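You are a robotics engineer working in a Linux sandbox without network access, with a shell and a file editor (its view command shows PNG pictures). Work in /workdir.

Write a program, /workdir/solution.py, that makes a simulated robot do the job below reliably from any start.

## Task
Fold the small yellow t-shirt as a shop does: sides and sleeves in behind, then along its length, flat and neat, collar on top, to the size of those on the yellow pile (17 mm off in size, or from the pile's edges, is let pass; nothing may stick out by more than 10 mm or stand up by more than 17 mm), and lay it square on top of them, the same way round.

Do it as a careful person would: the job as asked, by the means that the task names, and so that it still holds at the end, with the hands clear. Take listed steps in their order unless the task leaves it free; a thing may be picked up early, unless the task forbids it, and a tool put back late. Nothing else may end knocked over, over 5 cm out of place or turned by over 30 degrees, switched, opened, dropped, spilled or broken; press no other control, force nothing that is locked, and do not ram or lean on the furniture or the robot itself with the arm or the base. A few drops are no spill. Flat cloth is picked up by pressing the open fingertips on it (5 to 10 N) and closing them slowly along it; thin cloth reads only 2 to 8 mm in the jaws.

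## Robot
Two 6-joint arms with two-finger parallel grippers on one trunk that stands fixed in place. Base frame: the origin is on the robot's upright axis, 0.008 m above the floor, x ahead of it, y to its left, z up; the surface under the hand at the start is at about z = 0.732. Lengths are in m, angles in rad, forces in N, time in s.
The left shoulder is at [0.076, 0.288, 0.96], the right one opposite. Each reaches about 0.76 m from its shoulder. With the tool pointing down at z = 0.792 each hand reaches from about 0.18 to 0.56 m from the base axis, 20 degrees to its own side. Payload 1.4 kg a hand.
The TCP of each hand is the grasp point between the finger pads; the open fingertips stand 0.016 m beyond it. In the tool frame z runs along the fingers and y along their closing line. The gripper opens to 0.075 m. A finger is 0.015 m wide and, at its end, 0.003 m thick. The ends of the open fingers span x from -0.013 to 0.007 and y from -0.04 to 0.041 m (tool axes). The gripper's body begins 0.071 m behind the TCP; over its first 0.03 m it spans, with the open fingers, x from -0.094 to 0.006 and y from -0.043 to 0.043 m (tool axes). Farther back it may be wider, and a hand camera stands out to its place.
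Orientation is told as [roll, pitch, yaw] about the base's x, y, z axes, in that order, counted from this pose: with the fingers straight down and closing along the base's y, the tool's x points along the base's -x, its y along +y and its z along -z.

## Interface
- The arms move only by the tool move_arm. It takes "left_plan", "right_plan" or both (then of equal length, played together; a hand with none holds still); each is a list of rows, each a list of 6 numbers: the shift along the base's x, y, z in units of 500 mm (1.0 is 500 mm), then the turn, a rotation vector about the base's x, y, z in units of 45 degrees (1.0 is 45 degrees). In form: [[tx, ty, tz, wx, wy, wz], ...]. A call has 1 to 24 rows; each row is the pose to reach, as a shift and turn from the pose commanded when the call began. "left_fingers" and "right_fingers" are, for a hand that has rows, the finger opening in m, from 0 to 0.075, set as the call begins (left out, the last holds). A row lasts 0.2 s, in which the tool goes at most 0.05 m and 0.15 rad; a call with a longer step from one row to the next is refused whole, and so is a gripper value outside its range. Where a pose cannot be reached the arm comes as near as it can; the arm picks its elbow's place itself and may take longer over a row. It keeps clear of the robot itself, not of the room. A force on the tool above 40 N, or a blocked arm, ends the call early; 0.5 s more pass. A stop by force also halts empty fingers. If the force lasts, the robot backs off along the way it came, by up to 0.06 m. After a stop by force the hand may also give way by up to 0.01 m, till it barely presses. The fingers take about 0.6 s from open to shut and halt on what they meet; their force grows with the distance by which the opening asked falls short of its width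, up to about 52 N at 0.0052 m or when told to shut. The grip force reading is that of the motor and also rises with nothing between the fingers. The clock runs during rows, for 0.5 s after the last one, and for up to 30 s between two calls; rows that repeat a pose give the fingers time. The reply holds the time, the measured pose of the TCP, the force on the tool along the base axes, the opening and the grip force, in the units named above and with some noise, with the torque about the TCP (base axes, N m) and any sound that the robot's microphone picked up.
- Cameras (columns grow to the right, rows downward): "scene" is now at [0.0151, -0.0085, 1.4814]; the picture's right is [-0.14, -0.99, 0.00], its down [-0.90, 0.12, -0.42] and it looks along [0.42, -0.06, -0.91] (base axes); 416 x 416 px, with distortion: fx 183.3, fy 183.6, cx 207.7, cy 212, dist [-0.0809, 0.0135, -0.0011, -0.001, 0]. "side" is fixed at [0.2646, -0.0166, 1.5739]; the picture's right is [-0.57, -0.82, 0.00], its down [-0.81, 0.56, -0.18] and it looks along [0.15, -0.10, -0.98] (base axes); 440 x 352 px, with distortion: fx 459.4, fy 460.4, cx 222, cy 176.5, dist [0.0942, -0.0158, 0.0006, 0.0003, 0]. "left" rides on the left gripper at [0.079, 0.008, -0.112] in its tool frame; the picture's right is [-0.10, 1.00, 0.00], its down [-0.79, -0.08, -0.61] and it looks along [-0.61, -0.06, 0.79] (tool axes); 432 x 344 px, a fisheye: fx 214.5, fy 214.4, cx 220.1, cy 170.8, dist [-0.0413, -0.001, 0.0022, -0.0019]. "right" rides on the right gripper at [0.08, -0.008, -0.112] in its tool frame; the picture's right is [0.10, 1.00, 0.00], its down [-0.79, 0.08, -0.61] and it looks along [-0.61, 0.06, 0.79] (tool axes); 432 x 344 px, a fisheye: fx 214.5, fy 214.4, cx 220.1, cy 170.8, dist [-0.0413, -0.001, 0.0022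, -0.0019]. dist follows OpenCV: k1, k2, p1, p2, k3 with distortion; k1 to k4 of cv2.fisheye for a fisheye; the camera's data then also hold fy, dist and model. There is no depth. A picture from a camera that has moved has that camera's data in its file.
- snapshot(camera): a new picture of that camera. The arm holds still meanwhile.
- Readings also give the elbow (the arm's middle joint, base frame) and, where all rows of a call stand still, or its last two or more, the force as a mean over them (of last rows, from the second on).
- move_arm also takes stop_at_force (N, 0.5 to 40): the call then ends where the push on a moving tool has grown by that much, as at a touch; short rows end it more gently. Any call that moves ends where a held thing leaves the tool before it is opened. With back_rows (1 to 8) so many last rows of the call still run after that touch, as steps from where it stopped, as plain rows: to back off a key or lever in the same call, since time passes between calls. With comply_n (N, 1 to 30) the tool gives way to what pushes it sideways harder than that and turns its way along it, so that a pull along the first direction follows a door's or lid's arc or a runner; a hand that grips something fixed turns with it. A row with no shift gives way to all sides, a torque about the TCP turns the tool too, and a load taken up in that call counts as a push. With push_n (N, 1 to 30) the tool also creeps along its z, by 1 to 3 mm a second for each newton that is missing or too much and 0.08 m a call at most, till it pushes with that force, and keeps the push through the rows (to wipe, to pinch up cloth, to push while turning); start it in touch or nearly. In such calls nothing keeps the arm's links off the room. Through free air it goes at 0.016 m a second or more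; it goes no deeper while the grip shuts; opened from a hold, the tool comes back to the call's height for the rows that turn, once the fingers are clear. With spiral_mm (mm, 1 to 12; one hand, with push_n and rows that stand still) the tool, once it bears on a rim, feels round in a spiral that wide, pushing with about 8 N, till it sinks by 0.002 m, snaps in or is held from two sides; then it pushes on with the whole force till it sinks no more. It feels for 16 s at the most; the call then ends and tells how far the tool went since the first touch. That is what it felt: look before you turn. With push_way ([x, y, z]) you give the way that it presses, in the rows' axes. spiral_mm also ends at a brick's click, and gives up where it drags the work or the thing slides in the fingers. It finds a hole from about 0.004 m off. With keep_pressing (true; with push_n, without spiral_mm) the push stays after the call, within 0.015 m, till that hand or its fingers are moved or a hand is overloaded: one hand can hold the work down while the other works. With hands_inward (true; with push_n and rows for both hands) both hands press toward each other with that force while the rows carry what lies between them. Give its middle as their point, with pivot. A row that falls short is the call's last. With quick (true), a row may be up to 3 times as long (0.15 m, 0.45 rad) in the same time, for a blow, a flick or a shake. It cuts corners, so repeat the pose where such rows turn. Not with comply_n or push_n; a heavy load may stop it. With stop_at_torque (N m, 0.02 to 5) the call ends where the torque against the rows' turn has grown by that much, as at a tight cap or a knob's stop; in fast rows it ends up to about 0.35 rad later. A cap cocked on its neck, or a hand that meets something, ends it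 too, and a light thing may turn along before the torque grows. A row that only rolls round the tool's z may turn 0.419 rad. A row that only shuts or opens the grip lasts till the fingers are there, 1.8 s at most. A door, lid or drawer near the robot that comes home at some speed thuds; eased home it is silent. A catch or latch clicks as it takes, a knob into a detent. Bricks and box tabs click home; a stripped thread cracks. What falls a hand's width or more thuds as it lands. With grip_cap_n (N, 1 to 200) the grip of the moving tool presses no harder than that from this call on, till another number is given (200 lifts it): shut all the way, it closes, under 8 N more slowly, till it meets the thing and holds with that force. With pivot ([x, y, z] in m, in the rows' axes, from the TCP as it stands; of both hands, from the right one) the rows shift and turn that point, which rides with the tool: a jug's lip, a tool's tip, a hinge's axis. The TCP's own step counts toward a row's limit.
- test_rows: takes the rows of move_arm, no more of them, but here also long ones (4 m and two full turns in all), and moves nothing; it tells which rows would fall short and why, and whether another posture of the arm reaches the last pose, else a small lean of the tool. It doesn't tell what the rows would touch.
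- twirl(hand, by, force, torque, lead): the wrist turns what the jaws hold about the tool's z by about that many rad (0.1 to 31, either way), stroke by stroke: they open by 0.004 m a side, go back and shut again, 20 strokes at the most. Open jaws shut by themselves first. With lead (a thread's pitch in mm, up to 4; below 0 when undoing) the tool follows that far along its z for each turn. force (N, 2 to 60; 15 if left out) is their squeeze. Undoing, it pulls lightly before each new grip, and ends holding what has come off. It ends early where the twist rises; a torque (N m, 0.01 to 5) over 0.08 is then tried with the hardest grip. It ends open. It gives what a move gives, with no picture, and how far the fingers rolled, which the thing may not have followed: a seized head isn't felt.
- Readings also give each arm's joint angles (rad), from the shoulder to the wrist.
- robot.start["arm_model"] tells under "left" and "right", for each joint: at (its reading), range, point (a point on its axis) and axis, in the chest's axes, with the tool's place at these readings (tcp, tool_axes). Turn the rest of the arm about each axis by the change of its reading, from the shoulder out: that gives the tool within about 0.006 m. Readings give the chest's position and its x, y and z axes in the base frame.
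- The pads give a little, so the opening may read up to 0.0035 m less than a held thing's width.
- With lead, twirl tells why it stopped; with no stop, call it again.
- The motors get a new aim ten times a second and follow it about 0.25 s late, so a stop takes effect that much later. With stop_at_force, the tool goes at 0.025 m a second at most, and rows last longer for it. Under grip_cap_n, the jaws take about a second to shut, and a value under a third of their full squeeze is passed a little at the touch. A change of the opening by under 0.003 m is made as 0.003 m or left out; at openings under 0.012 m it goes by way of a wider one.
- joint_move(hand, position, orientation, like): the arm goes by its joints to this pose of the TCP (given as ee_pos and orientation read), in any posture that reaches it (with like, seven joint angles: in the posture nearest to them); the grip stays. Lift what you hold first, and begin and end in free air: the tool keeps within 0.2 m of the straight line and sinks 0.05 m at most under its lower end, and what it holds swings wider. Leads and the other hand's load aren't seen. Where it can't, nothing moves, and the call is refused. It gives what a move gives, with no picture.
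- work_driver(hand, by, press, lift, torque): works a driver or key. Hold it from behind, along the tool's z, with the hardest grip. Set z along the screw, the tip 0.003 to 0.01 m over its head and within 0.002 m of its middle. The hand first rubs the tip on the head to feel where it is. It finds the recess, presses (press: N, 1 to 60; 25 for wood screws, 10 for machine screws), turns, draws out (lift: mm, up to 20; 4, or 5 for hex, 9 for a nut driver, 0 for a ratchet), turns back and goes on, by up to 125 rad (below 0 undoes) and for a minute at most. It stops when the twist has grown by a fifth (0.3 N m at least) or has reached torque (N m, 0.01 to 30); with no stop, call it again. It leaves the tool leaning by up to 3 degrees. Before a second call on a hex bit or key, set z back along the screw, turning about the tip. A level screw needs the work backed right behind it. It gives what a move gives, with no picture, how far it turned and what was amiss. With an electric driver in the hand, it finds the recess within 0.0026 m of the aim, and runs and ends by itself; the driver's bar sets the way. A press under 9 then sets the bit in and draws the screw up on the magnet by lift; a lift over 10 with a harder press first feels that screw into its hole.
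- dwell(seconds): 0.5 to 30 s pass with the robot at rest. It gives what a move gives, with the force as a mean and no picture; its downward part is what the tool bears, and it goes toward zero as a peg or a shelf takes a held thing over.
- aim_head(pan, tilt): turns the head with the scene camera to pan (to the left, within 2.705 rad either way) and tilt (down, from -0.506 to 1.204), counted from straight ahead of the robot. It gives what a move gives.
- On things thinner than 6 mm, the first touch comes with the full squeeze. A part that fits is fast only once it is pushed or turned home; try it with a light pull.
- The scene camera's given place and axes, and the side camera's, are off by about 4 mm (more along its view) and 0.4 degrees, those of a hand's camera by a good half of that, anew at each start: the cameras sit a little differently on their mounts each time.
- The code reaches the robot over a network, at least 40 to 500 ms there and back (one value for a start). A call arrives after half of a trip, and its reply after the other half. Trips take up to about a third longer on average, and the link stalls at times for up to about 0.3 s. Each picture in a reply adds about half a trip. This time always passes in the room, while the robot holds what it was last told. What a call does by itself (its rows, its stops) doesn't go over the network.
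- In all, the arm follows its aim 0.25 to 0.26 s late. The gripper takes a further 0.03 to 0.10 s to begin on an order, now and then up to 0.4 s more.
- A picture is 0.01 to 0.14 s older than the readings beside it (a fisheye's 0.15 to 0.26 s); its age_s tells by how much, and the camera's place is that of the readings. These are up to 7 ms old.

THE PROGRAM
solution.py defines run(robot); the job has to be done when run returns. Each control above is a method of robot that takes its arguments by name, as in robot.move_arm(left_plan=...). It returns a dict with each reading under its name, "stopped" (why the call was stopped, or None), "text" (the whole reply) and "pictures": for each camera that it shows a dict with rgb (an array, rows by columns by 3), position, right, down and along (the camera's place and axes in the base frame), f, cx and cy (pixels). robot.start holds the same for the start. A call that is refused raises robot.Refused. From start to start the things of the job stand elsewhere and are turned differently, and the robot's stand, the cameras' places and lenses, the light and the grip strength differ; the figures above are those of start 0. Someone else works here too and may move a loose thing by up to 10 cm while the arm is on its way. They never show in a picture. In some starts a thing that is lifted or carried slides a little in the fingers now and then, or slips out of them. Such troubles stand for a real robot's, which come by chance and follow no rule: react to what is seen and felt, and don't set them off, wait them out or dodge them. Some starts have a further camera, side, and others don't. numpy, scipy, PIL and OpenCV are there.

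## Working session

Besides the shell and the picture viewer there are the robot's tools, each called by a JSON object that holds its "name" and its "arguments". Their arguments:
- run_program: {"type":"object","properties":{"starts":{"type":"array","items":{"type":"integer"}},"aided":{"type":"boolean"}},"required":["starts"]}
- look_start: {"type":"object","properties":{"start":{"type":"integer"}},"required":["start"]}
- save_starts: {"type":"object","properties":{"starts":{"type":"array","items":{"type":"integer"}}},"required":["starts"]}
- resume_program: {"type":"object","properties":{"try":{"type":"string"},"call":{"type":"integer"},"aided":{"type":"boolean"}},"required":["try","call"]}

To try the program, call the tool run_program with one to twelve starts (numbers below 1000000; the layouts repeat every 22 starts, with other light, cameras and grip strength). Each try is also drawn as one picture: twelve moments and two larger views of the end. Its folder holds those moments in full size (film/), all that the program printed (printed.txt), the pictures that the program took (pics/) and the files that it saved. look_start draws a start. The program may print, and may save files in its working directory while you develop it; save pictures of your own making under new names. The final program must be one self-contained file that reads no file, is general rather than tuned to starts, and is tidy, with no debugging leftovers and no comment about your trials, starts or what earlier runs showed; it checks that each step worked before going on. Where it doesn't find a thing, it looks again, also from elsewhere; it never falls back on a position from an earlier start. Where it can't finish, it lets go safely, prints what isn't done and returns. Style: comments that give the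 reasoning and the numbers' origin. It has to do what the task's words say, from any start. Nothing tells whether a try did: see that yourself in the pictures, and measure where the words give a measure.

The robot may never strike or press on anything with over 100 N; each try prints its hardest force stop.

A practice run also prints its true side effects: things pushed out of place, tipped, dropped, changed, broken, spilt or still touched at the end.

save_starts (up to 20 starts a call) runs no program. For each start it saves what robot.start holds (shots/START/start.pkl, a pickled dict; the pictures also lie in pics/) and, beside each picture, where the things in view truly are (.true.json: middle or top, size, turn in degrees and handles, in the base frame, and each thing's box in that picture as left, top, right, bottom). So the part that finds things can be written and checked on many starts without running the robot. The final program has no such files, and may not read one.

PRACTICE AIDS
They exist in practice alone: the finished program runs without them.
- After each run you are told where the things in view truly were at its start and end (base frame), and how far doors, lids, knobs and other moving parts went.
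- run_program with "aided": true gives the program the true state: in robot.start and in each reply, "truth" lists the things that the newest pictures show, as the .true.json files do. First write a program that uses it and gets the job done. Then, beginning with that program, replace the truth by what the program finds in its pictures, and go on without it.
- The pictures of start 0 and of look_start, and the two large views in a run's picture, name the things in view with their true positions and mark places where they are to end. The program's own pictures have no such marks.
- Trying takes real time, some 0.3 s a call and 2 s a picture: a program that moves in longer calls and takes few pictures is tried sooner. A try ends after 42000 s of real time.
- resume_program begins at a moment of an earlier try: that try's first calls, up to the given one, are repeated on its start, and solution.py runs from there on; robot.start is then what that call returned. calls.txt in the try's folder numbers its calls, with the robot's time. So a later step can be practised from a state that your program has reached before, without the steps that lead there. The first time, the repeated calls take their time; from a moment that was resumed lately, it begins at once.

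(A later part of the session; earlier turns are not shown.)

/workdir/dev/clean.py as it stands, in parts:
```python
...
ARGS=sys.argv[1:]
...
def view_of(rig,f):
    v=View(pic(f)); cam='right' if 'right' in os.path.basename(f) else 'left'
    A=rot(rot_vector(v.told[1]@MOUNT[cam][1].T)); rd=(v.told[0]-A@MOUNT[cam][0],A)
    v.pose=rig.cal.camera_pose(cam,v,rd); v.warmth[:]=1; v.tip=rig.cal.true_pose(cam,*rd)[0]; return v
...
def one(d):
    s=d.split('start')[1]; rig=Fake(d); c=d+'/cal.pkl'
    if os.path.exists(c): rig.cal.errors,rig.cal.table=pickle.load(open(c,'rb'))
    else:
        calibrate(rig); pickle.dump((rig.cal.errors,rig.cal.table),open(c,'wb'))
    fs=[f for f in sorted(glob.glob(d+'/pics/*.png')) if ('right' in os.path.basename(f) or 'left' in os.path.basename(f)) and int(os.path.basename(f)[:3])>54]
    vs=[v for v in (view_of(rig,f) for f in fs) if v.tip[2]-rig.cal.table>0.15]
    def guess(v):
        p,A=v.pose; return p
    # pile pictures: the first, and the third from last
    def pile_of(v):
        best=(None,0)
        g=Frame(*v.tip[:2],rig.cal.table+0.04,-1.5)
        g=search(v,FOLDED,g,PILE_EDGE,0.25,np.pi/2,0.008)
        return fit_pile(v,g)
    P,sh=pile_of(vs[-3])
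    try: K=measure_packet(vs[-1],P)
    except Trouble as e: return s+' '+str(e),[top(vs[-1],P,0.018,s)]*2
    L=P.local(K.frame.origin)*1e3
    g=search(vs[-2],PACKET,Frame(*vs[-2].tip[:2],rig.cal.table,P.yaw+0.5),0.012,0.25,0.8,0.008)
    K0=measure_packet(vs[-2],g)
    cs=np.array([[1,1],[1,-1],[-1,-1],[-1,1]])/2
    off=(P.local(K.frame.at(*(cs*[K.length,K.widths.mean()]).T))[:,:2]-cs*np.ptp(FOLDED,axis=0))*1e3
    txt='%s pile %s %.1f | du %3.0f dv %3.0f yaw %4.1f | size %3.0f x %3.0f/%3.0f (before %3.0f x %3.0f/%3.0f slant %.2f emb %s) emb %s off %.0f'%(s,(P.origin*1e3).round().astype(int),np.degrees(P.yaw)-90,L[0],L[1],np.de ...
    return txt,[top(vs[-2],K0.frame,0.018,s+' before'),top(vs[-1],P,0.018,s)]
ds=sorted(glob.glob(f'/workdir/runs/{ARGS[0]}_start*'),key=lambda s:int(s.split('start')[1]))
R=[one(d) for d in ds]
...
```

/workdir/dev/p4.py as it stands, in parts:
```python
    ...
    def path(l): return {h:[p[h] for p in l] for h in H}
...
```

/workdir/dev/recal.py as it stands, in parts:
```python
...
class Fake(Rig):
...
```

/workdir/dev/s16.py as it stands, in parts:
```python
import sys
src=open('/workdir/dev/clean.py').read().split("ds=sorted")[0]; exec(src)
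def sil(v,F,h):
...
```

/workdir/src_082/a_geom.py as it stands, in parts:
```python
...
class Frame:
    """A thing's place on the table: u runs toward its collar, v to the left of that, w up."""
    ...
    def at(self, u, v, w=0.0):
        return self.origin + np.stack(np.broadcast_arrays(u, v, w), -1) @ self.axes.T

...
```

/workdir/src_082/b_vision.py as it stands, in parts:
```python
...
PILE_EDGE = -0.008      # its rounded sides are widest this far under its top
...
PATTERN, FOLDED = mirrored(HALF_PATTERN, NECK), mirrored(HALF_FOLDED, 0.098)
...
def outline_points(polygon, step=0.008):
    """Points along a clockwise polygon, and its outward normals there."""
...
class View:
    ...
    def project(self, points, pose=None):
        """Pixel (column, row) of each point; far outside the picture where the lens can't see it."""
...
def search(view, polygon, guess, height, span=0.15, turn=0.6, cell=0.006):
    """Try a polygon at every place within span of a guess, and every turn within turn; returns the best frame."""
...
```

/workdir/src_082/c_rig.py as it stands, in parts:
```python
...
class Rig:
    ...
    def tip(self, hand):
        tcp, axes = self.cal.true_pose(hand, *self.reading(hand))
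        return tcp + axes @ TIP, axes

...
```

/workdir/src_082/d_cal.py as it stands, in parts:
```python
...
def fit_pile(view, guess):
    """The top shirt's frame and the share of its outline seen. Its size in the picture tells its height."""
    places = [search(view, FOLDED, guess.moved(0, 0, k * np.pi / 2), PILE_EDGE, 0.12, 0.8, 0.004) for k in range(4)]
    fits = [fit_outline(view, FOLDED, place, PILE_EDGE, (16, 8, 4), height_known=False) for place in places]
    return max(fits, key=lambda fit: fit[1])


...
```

View /tmp/a.png

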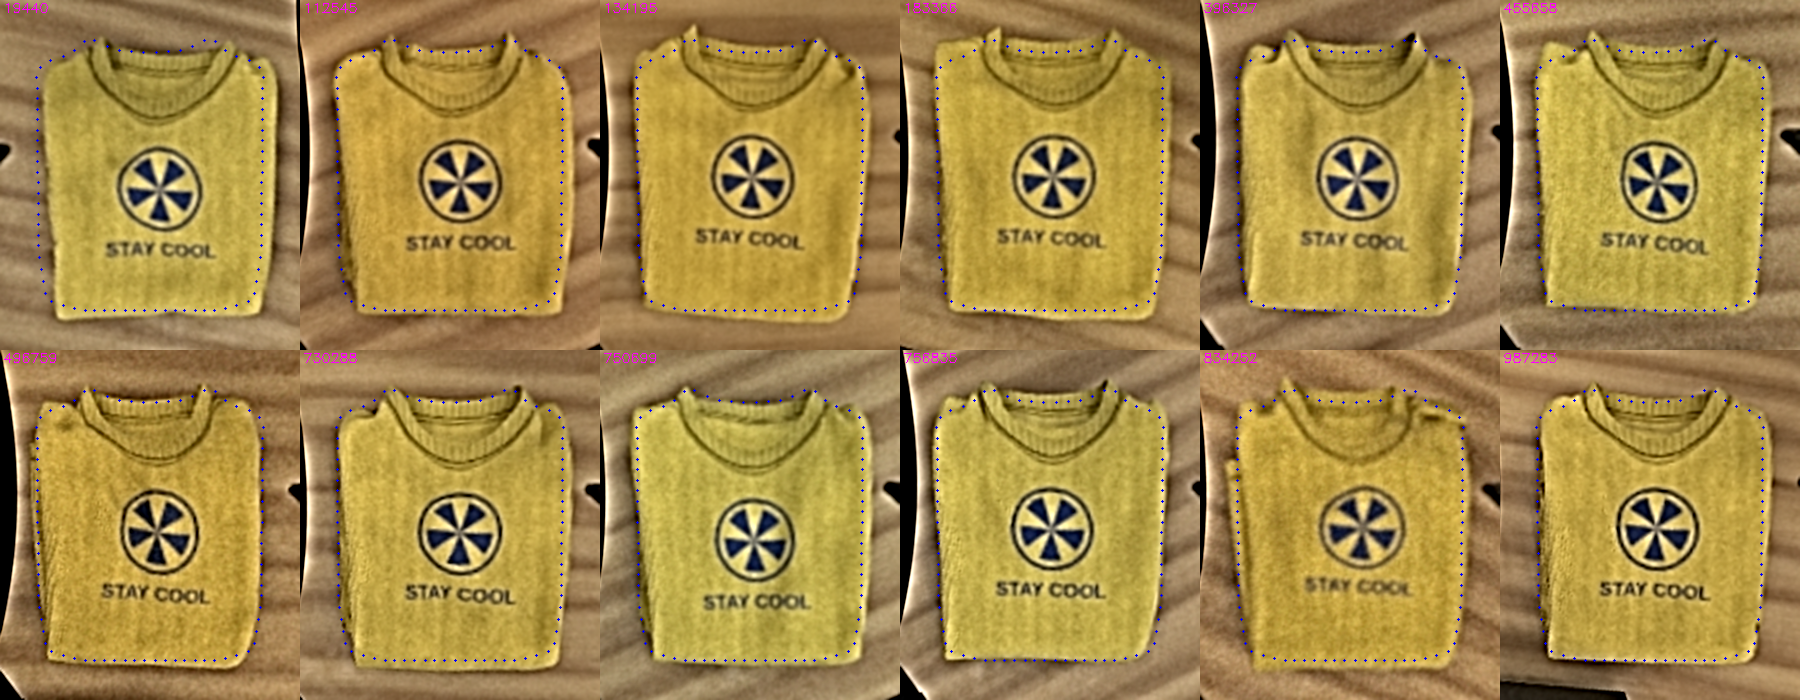

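```bash
cd /workdir && python3 dev/s16.py 083 082 2>&1 | grep -v '^packet'; cat > dev/zoom1.py <<'EOF'
import sys
src=open('/workdir/dev/clean.py').read().split("ds=sorted")[0]; exec(src)
def big(v,P,h,label):
    q=0.0004; g=0.14-np.arange(int(0.28/q))*q; hh=0.125-np.arange(int(0.25/q))*q
    uv=v.project(P.at(g[:,None],hh,h)).astype(np.float32); a=cv2.remap(v.lens['rgb'],uv[...,0],uv[...,1],2).astype(np.float32); a*=190/np.percentile(a[...,0],80)
    y=a.mean(2); a=(a+3*(cv2.GaussianBlur(y,(0,0),2)-cv2.GaussianBlur(y,(0,0),12))[...,None]).clip(0,255).astype(np.uint8)
    for u,w in outline_points(FOLDED,0.008)[0]: cv2.circle(a,(int((0.125-w)/q),int((0.14-u)/q)),1,(0,0,255),-1)
    for k in range(0,a.shape[1],25):
        for r in (250,450): cv2.line(a,(k,r-4),(k,r+4),(255,0,0),1)
    cv2.putText(a,label+' (ticks 10 mm)',(3,14),0,0.5,(255,0,255)); return a
ims=[]
for d in ARGS:
    d='/workdir/runs/'+d
    rig=Fake(d); rig.cal.errors,rig.cal.table=pickle.load(open(d+'/cal.pkl','rb'))
    fs=[f for f in sorted(glob.glob(d+'/pics/*.png')) if ('right' in os.path.basename(f) or 'left' in os.path.basename(f)) and int(os.path.basename(f)[:3])>54]
    vs=[v for v in (view_of(rig,f) for f in fs) if v.tip[2]-rig.cal.table>0.15]
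    v=vs[-3]; P,sh=fit_pile(v,search(v,FOLDED,Frame(*v.tip[:2],rig.cal.table+0.04,-1.5),PILE_EDGE,0.25,np.pi/2,0.008))
    ims.append(big(vs[-1],P,0.016,d[-12:]))
Image.fromarray(np.hstack(ims)).save('/tmp/z.png')
EOF
python3 dev/zoom1.py 083_start834252 083_start19440 082_start347733 | tail -3
```

```text
/083_start112545 pile [217. 180.] over fold,right,collar,left [2. 8. 4. 4.] max 8 size+ [10.  7.]
/083_start134195 pile [217. 180.] over fold,right,collar,left [8. 6. 9. 3.] max 9 size+ [12. 11.]
/083_start183366 pile [216. 180.] over fold,right,collar,left [6. 7. 8. 2.] max 8 size+ [ 9. 14.]
s/083_start19440 pile [218. 180.] over fold,right,collar,left [ 5. 12. -1. -4.] max 12 size+ [8. 4.]
/083_start396327 pile [216. 180.] over fold,right,collar,left [ 3.  7.  6. -2.] max 7 size+ [6. 7.]
/083_start455658 pile [217. 180.] over fold,right,collar,left [1. 7. 6. 2.] max 7 size+ [10.  3.]
/083_start496759 pile [216. 180.] over fold,right,collar,left [ 5. -2.  3.  6.] max 6 size+ [3. 8.]
/083_start730288 pile [216. 180.] over fold,right,collar,left [ 7.  7.  4. -1.] max 7 size+ [ 6. 10.]
/083_start750699 pile [217. 180.] over fold,right,collar,left [3. 7. 0. 6.] max 7 size+ [13.  3.]
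/083_start756835 pile [217. 180.] over fold,right,collar,left [0. 4. 7. 4.] max 7 size+ [8. 7.]
/083_start834252 pile [216. 180.] over fold,right,collar,left [7. 6. 9. 9.] max 9 size+ [15. 16.]
/083_start987283 pile [216. 180.] over fold,right,collar,left [ 3.  7.  5. -2.] max 7 size+ [6. 4.]
/082_start199638 pile [216. 180.] over fold,right,collar,left [ 5. 10.  1.  0.] max 10 size+ [10.  6.]
/082_start347733 pile [217. 180.] over fold,right,collar,left [-7. 11. 14. -3.] max 14 size+ [8. 7.]
/082_start357728 pile [216. 180.] over fold,right,collar,left [ 2.  8. 10. -2.] max 10 size+ [ 6. 12.]
/082_start469643 pile [215. 180.] over fold,right,collar,left [ 0. 10.  5.  2.] max 10 size+ [12.  5.]
/082_start526287 pile [217. 180.] over fold,right,collar,left [-1.  8.  5.  1.] max 8 size+ [9. 4.]
/082_start568370 pile [216. 180.] over fold,right,collar,left [4. 0. 4. 0.] max 4 size+ [-0.  8.]
/082_start639789 pile [216. 180.] over fold,right,collar,left [5. 2. 6. 5.] max 6 size+ [8. 9.]
/082_start670177 pile [217. 180.] over fold,right,collar,left [ 7. -1.  1.  8.] max 8 size+ [4. 6.]
/082_start678837 pile [215. 180.] over fold,right,collar,left [ 6. 10.  2. -2.] max 10 size+ [8. 8.]
/082_start681584 pile [216. 180.] over fold,right,collar,left [2. 8. 3. 2.] max 8 size+ [10.  5.]
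/082_start892852 pile [216. 180.] over fold,right,collar,left [2. 3. 5. 9.] max 9 size+ [11.  7.]
/082_start961186 pile [218. 182.] over fold,right,collar,left [ 6.  2.  3. 12.] max 12 size+ [14.  8.]
```

View /tmp/z.png

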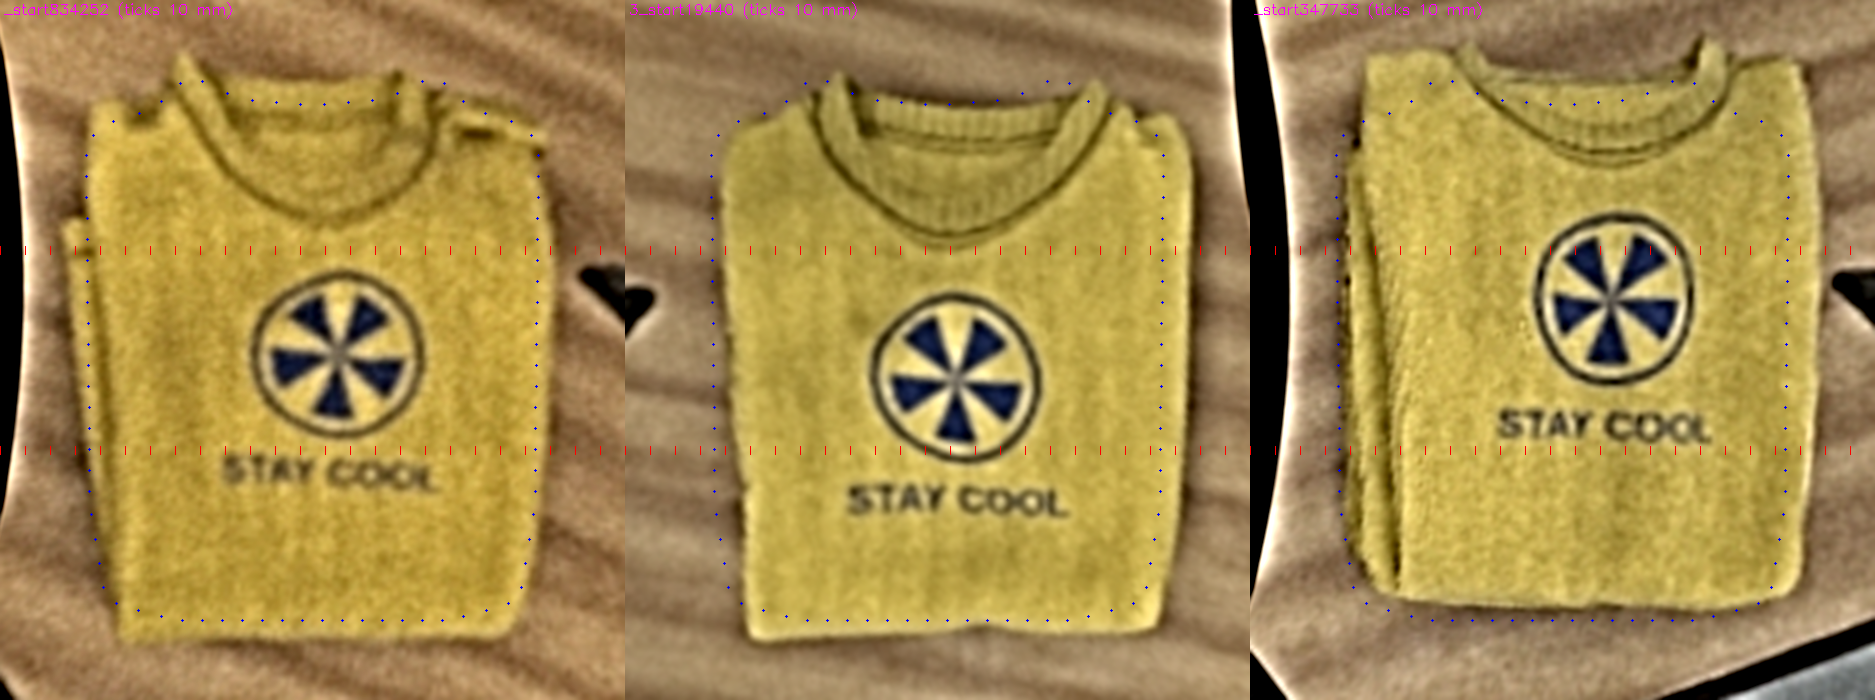

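```bash
cd /workdir && cmp solution.py solution_082.py && echo "same as tested" && python3 -m py_compile solution.py && echo compiles; echo '--- leftovers:'; grep -nE 'NOTE\(|TAG\(|TRACE|TOP\(|truth|open\(|pickle|imwrite|\.save\(|np\.load|TODO|XXX' solution.py; echo '--- words:'; grep -niE '\b(trial|trials|earlier run|runs?\b|starts\b|start [0-9]|layout|practice|aided|tuned|debug)' solution.py; echo '--- imports:'; grep -nE '^(import|from) ' solution.py; awk 'length>120' solution.py | wc -l; echo '--- calls:'; sed -n '60,75p' runs/083_start19440/calls.txt | cut -c1-220
```

```text
same as tested
compiles
--- leftovers:
--- words:
141:    """A thing's place on the table: u runs toward its collar, v to the left of that, w up."""
562:        """Run lists of commanded TCP poses, 24 rows to a call. Returns why it stopped, or None."""
637:        starts = {hand: inverse(hand, *self.asked[hand])[0] for hand in goals}
639:            paths = {hand: [forward(hand, q)[1:] for q in np.linspace(starts[hand], goal, count + 1)]
1450:    # Far out the hand has to tilt for reach, and the packet then runs about 5 mm wide of its line.
1543:def run(robot):
--- imports:
12:import cv2
13:import numpy as np
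14:from scipy.ndimage import map_coordinates
15:from scipy.optimize import least_squares
16:from scipy.spatial.transform import Rotation
0
--- calls:
60 86.3 s test_rows
61 91.7 s move_arm
62 91.8 s snapshot
63 93.2 s move_arm
64 95.2 s move_arm
65 97.1 s move_arm
66 98.9 s move_arm
67 104.4 s move_arm
68 104.4 s snapshot
69 109.5 s move_arm
70 109.5 s snapshot
71 111.0 s move_arm
72 111.0 s snapshot
73 111.9 s move_arm
74 113.5 s move_arm
75 115.1 s move_arm
```

```bash
cd /workdir && sed -n '/^def pinch/,/^def release/p' solution.py | head -120; ls runs/083_start19440
```

```text
def pinch(rig, over, down, lifted, opening, least=0.0013):
    """Press the open fingertips on the cloth, close them and lift it a little.

    Returns the heights at which the hands bore on it; None, with the arms parked, if they got no hold.
    """
    rig.go(down)
    rig.stay(down, 5, **PRESS)
    rig.stay(down, 3, fingers=0.0, **PRESS)
    heights = np.array([rig.tip(hand)[0][2] - rig.cal.table for hand in down])
    if holding(rig, down, least):
        rise(rig, lifted)
        if holding(rig, down, least):
            return heights
    print("A pinch missed; looking again.")
    rig.stay(down, fingers=opening)
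    rise(rig, over)
    rig.park()
    return None


def carry(rig, path, **options):
    """Follow a path with cloth in the jaws; False if it was stopped or the cloth has slipped out."""
    stopped = rig.follow(path, **options)
    if stopped or not holding(rig, path[0]):
        print("Carrying the cloth failed:", stopped or "the jaws are empty")
        return False
    return True


def release(rig, poses, way, opening=0.022):
cal.pkl
calls.txt
film
film.png
pics
printed.txt
solution.py
```

```bash
cd /workdir && cmp solution.py runs/083_start19440/solution.py && echo "solution.py is the tested file"; grep -vE '^(Done\.|The shirt measures)' runs/082_start*/printed.txt runs/083_start*/printed.txt; echo ---; grep -l '^Done' runs/082_start*/printed.txt runs/083_start*/printed.txt | wc -l
```

```text
solution.py is the tested file
runs/082_start670177/printed.txt:The fold is out of place; laying the upper half over again.
---
24
```

View /workdir/runs/083_start750699/film.png

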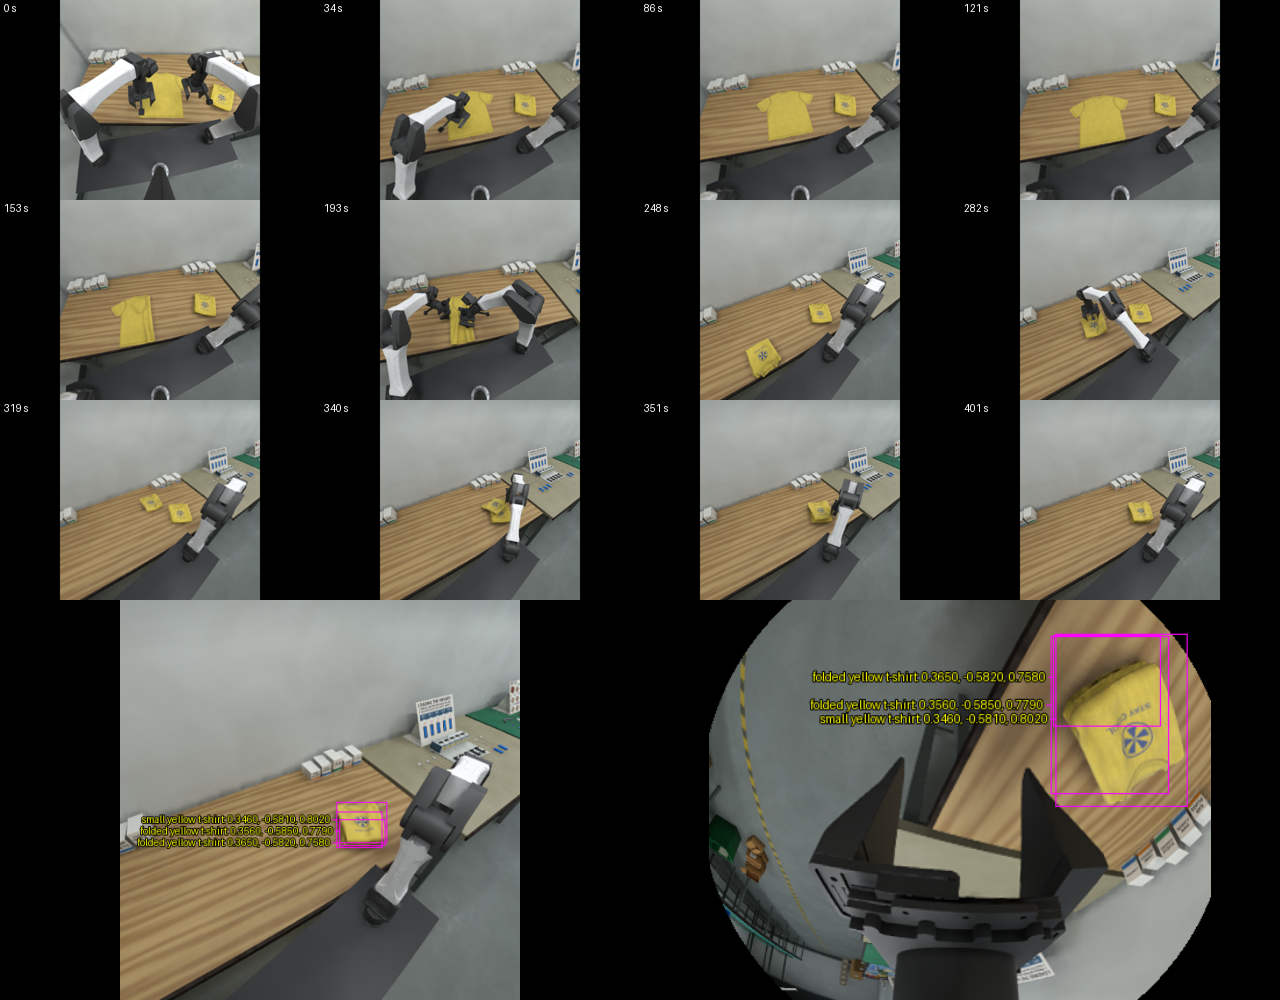

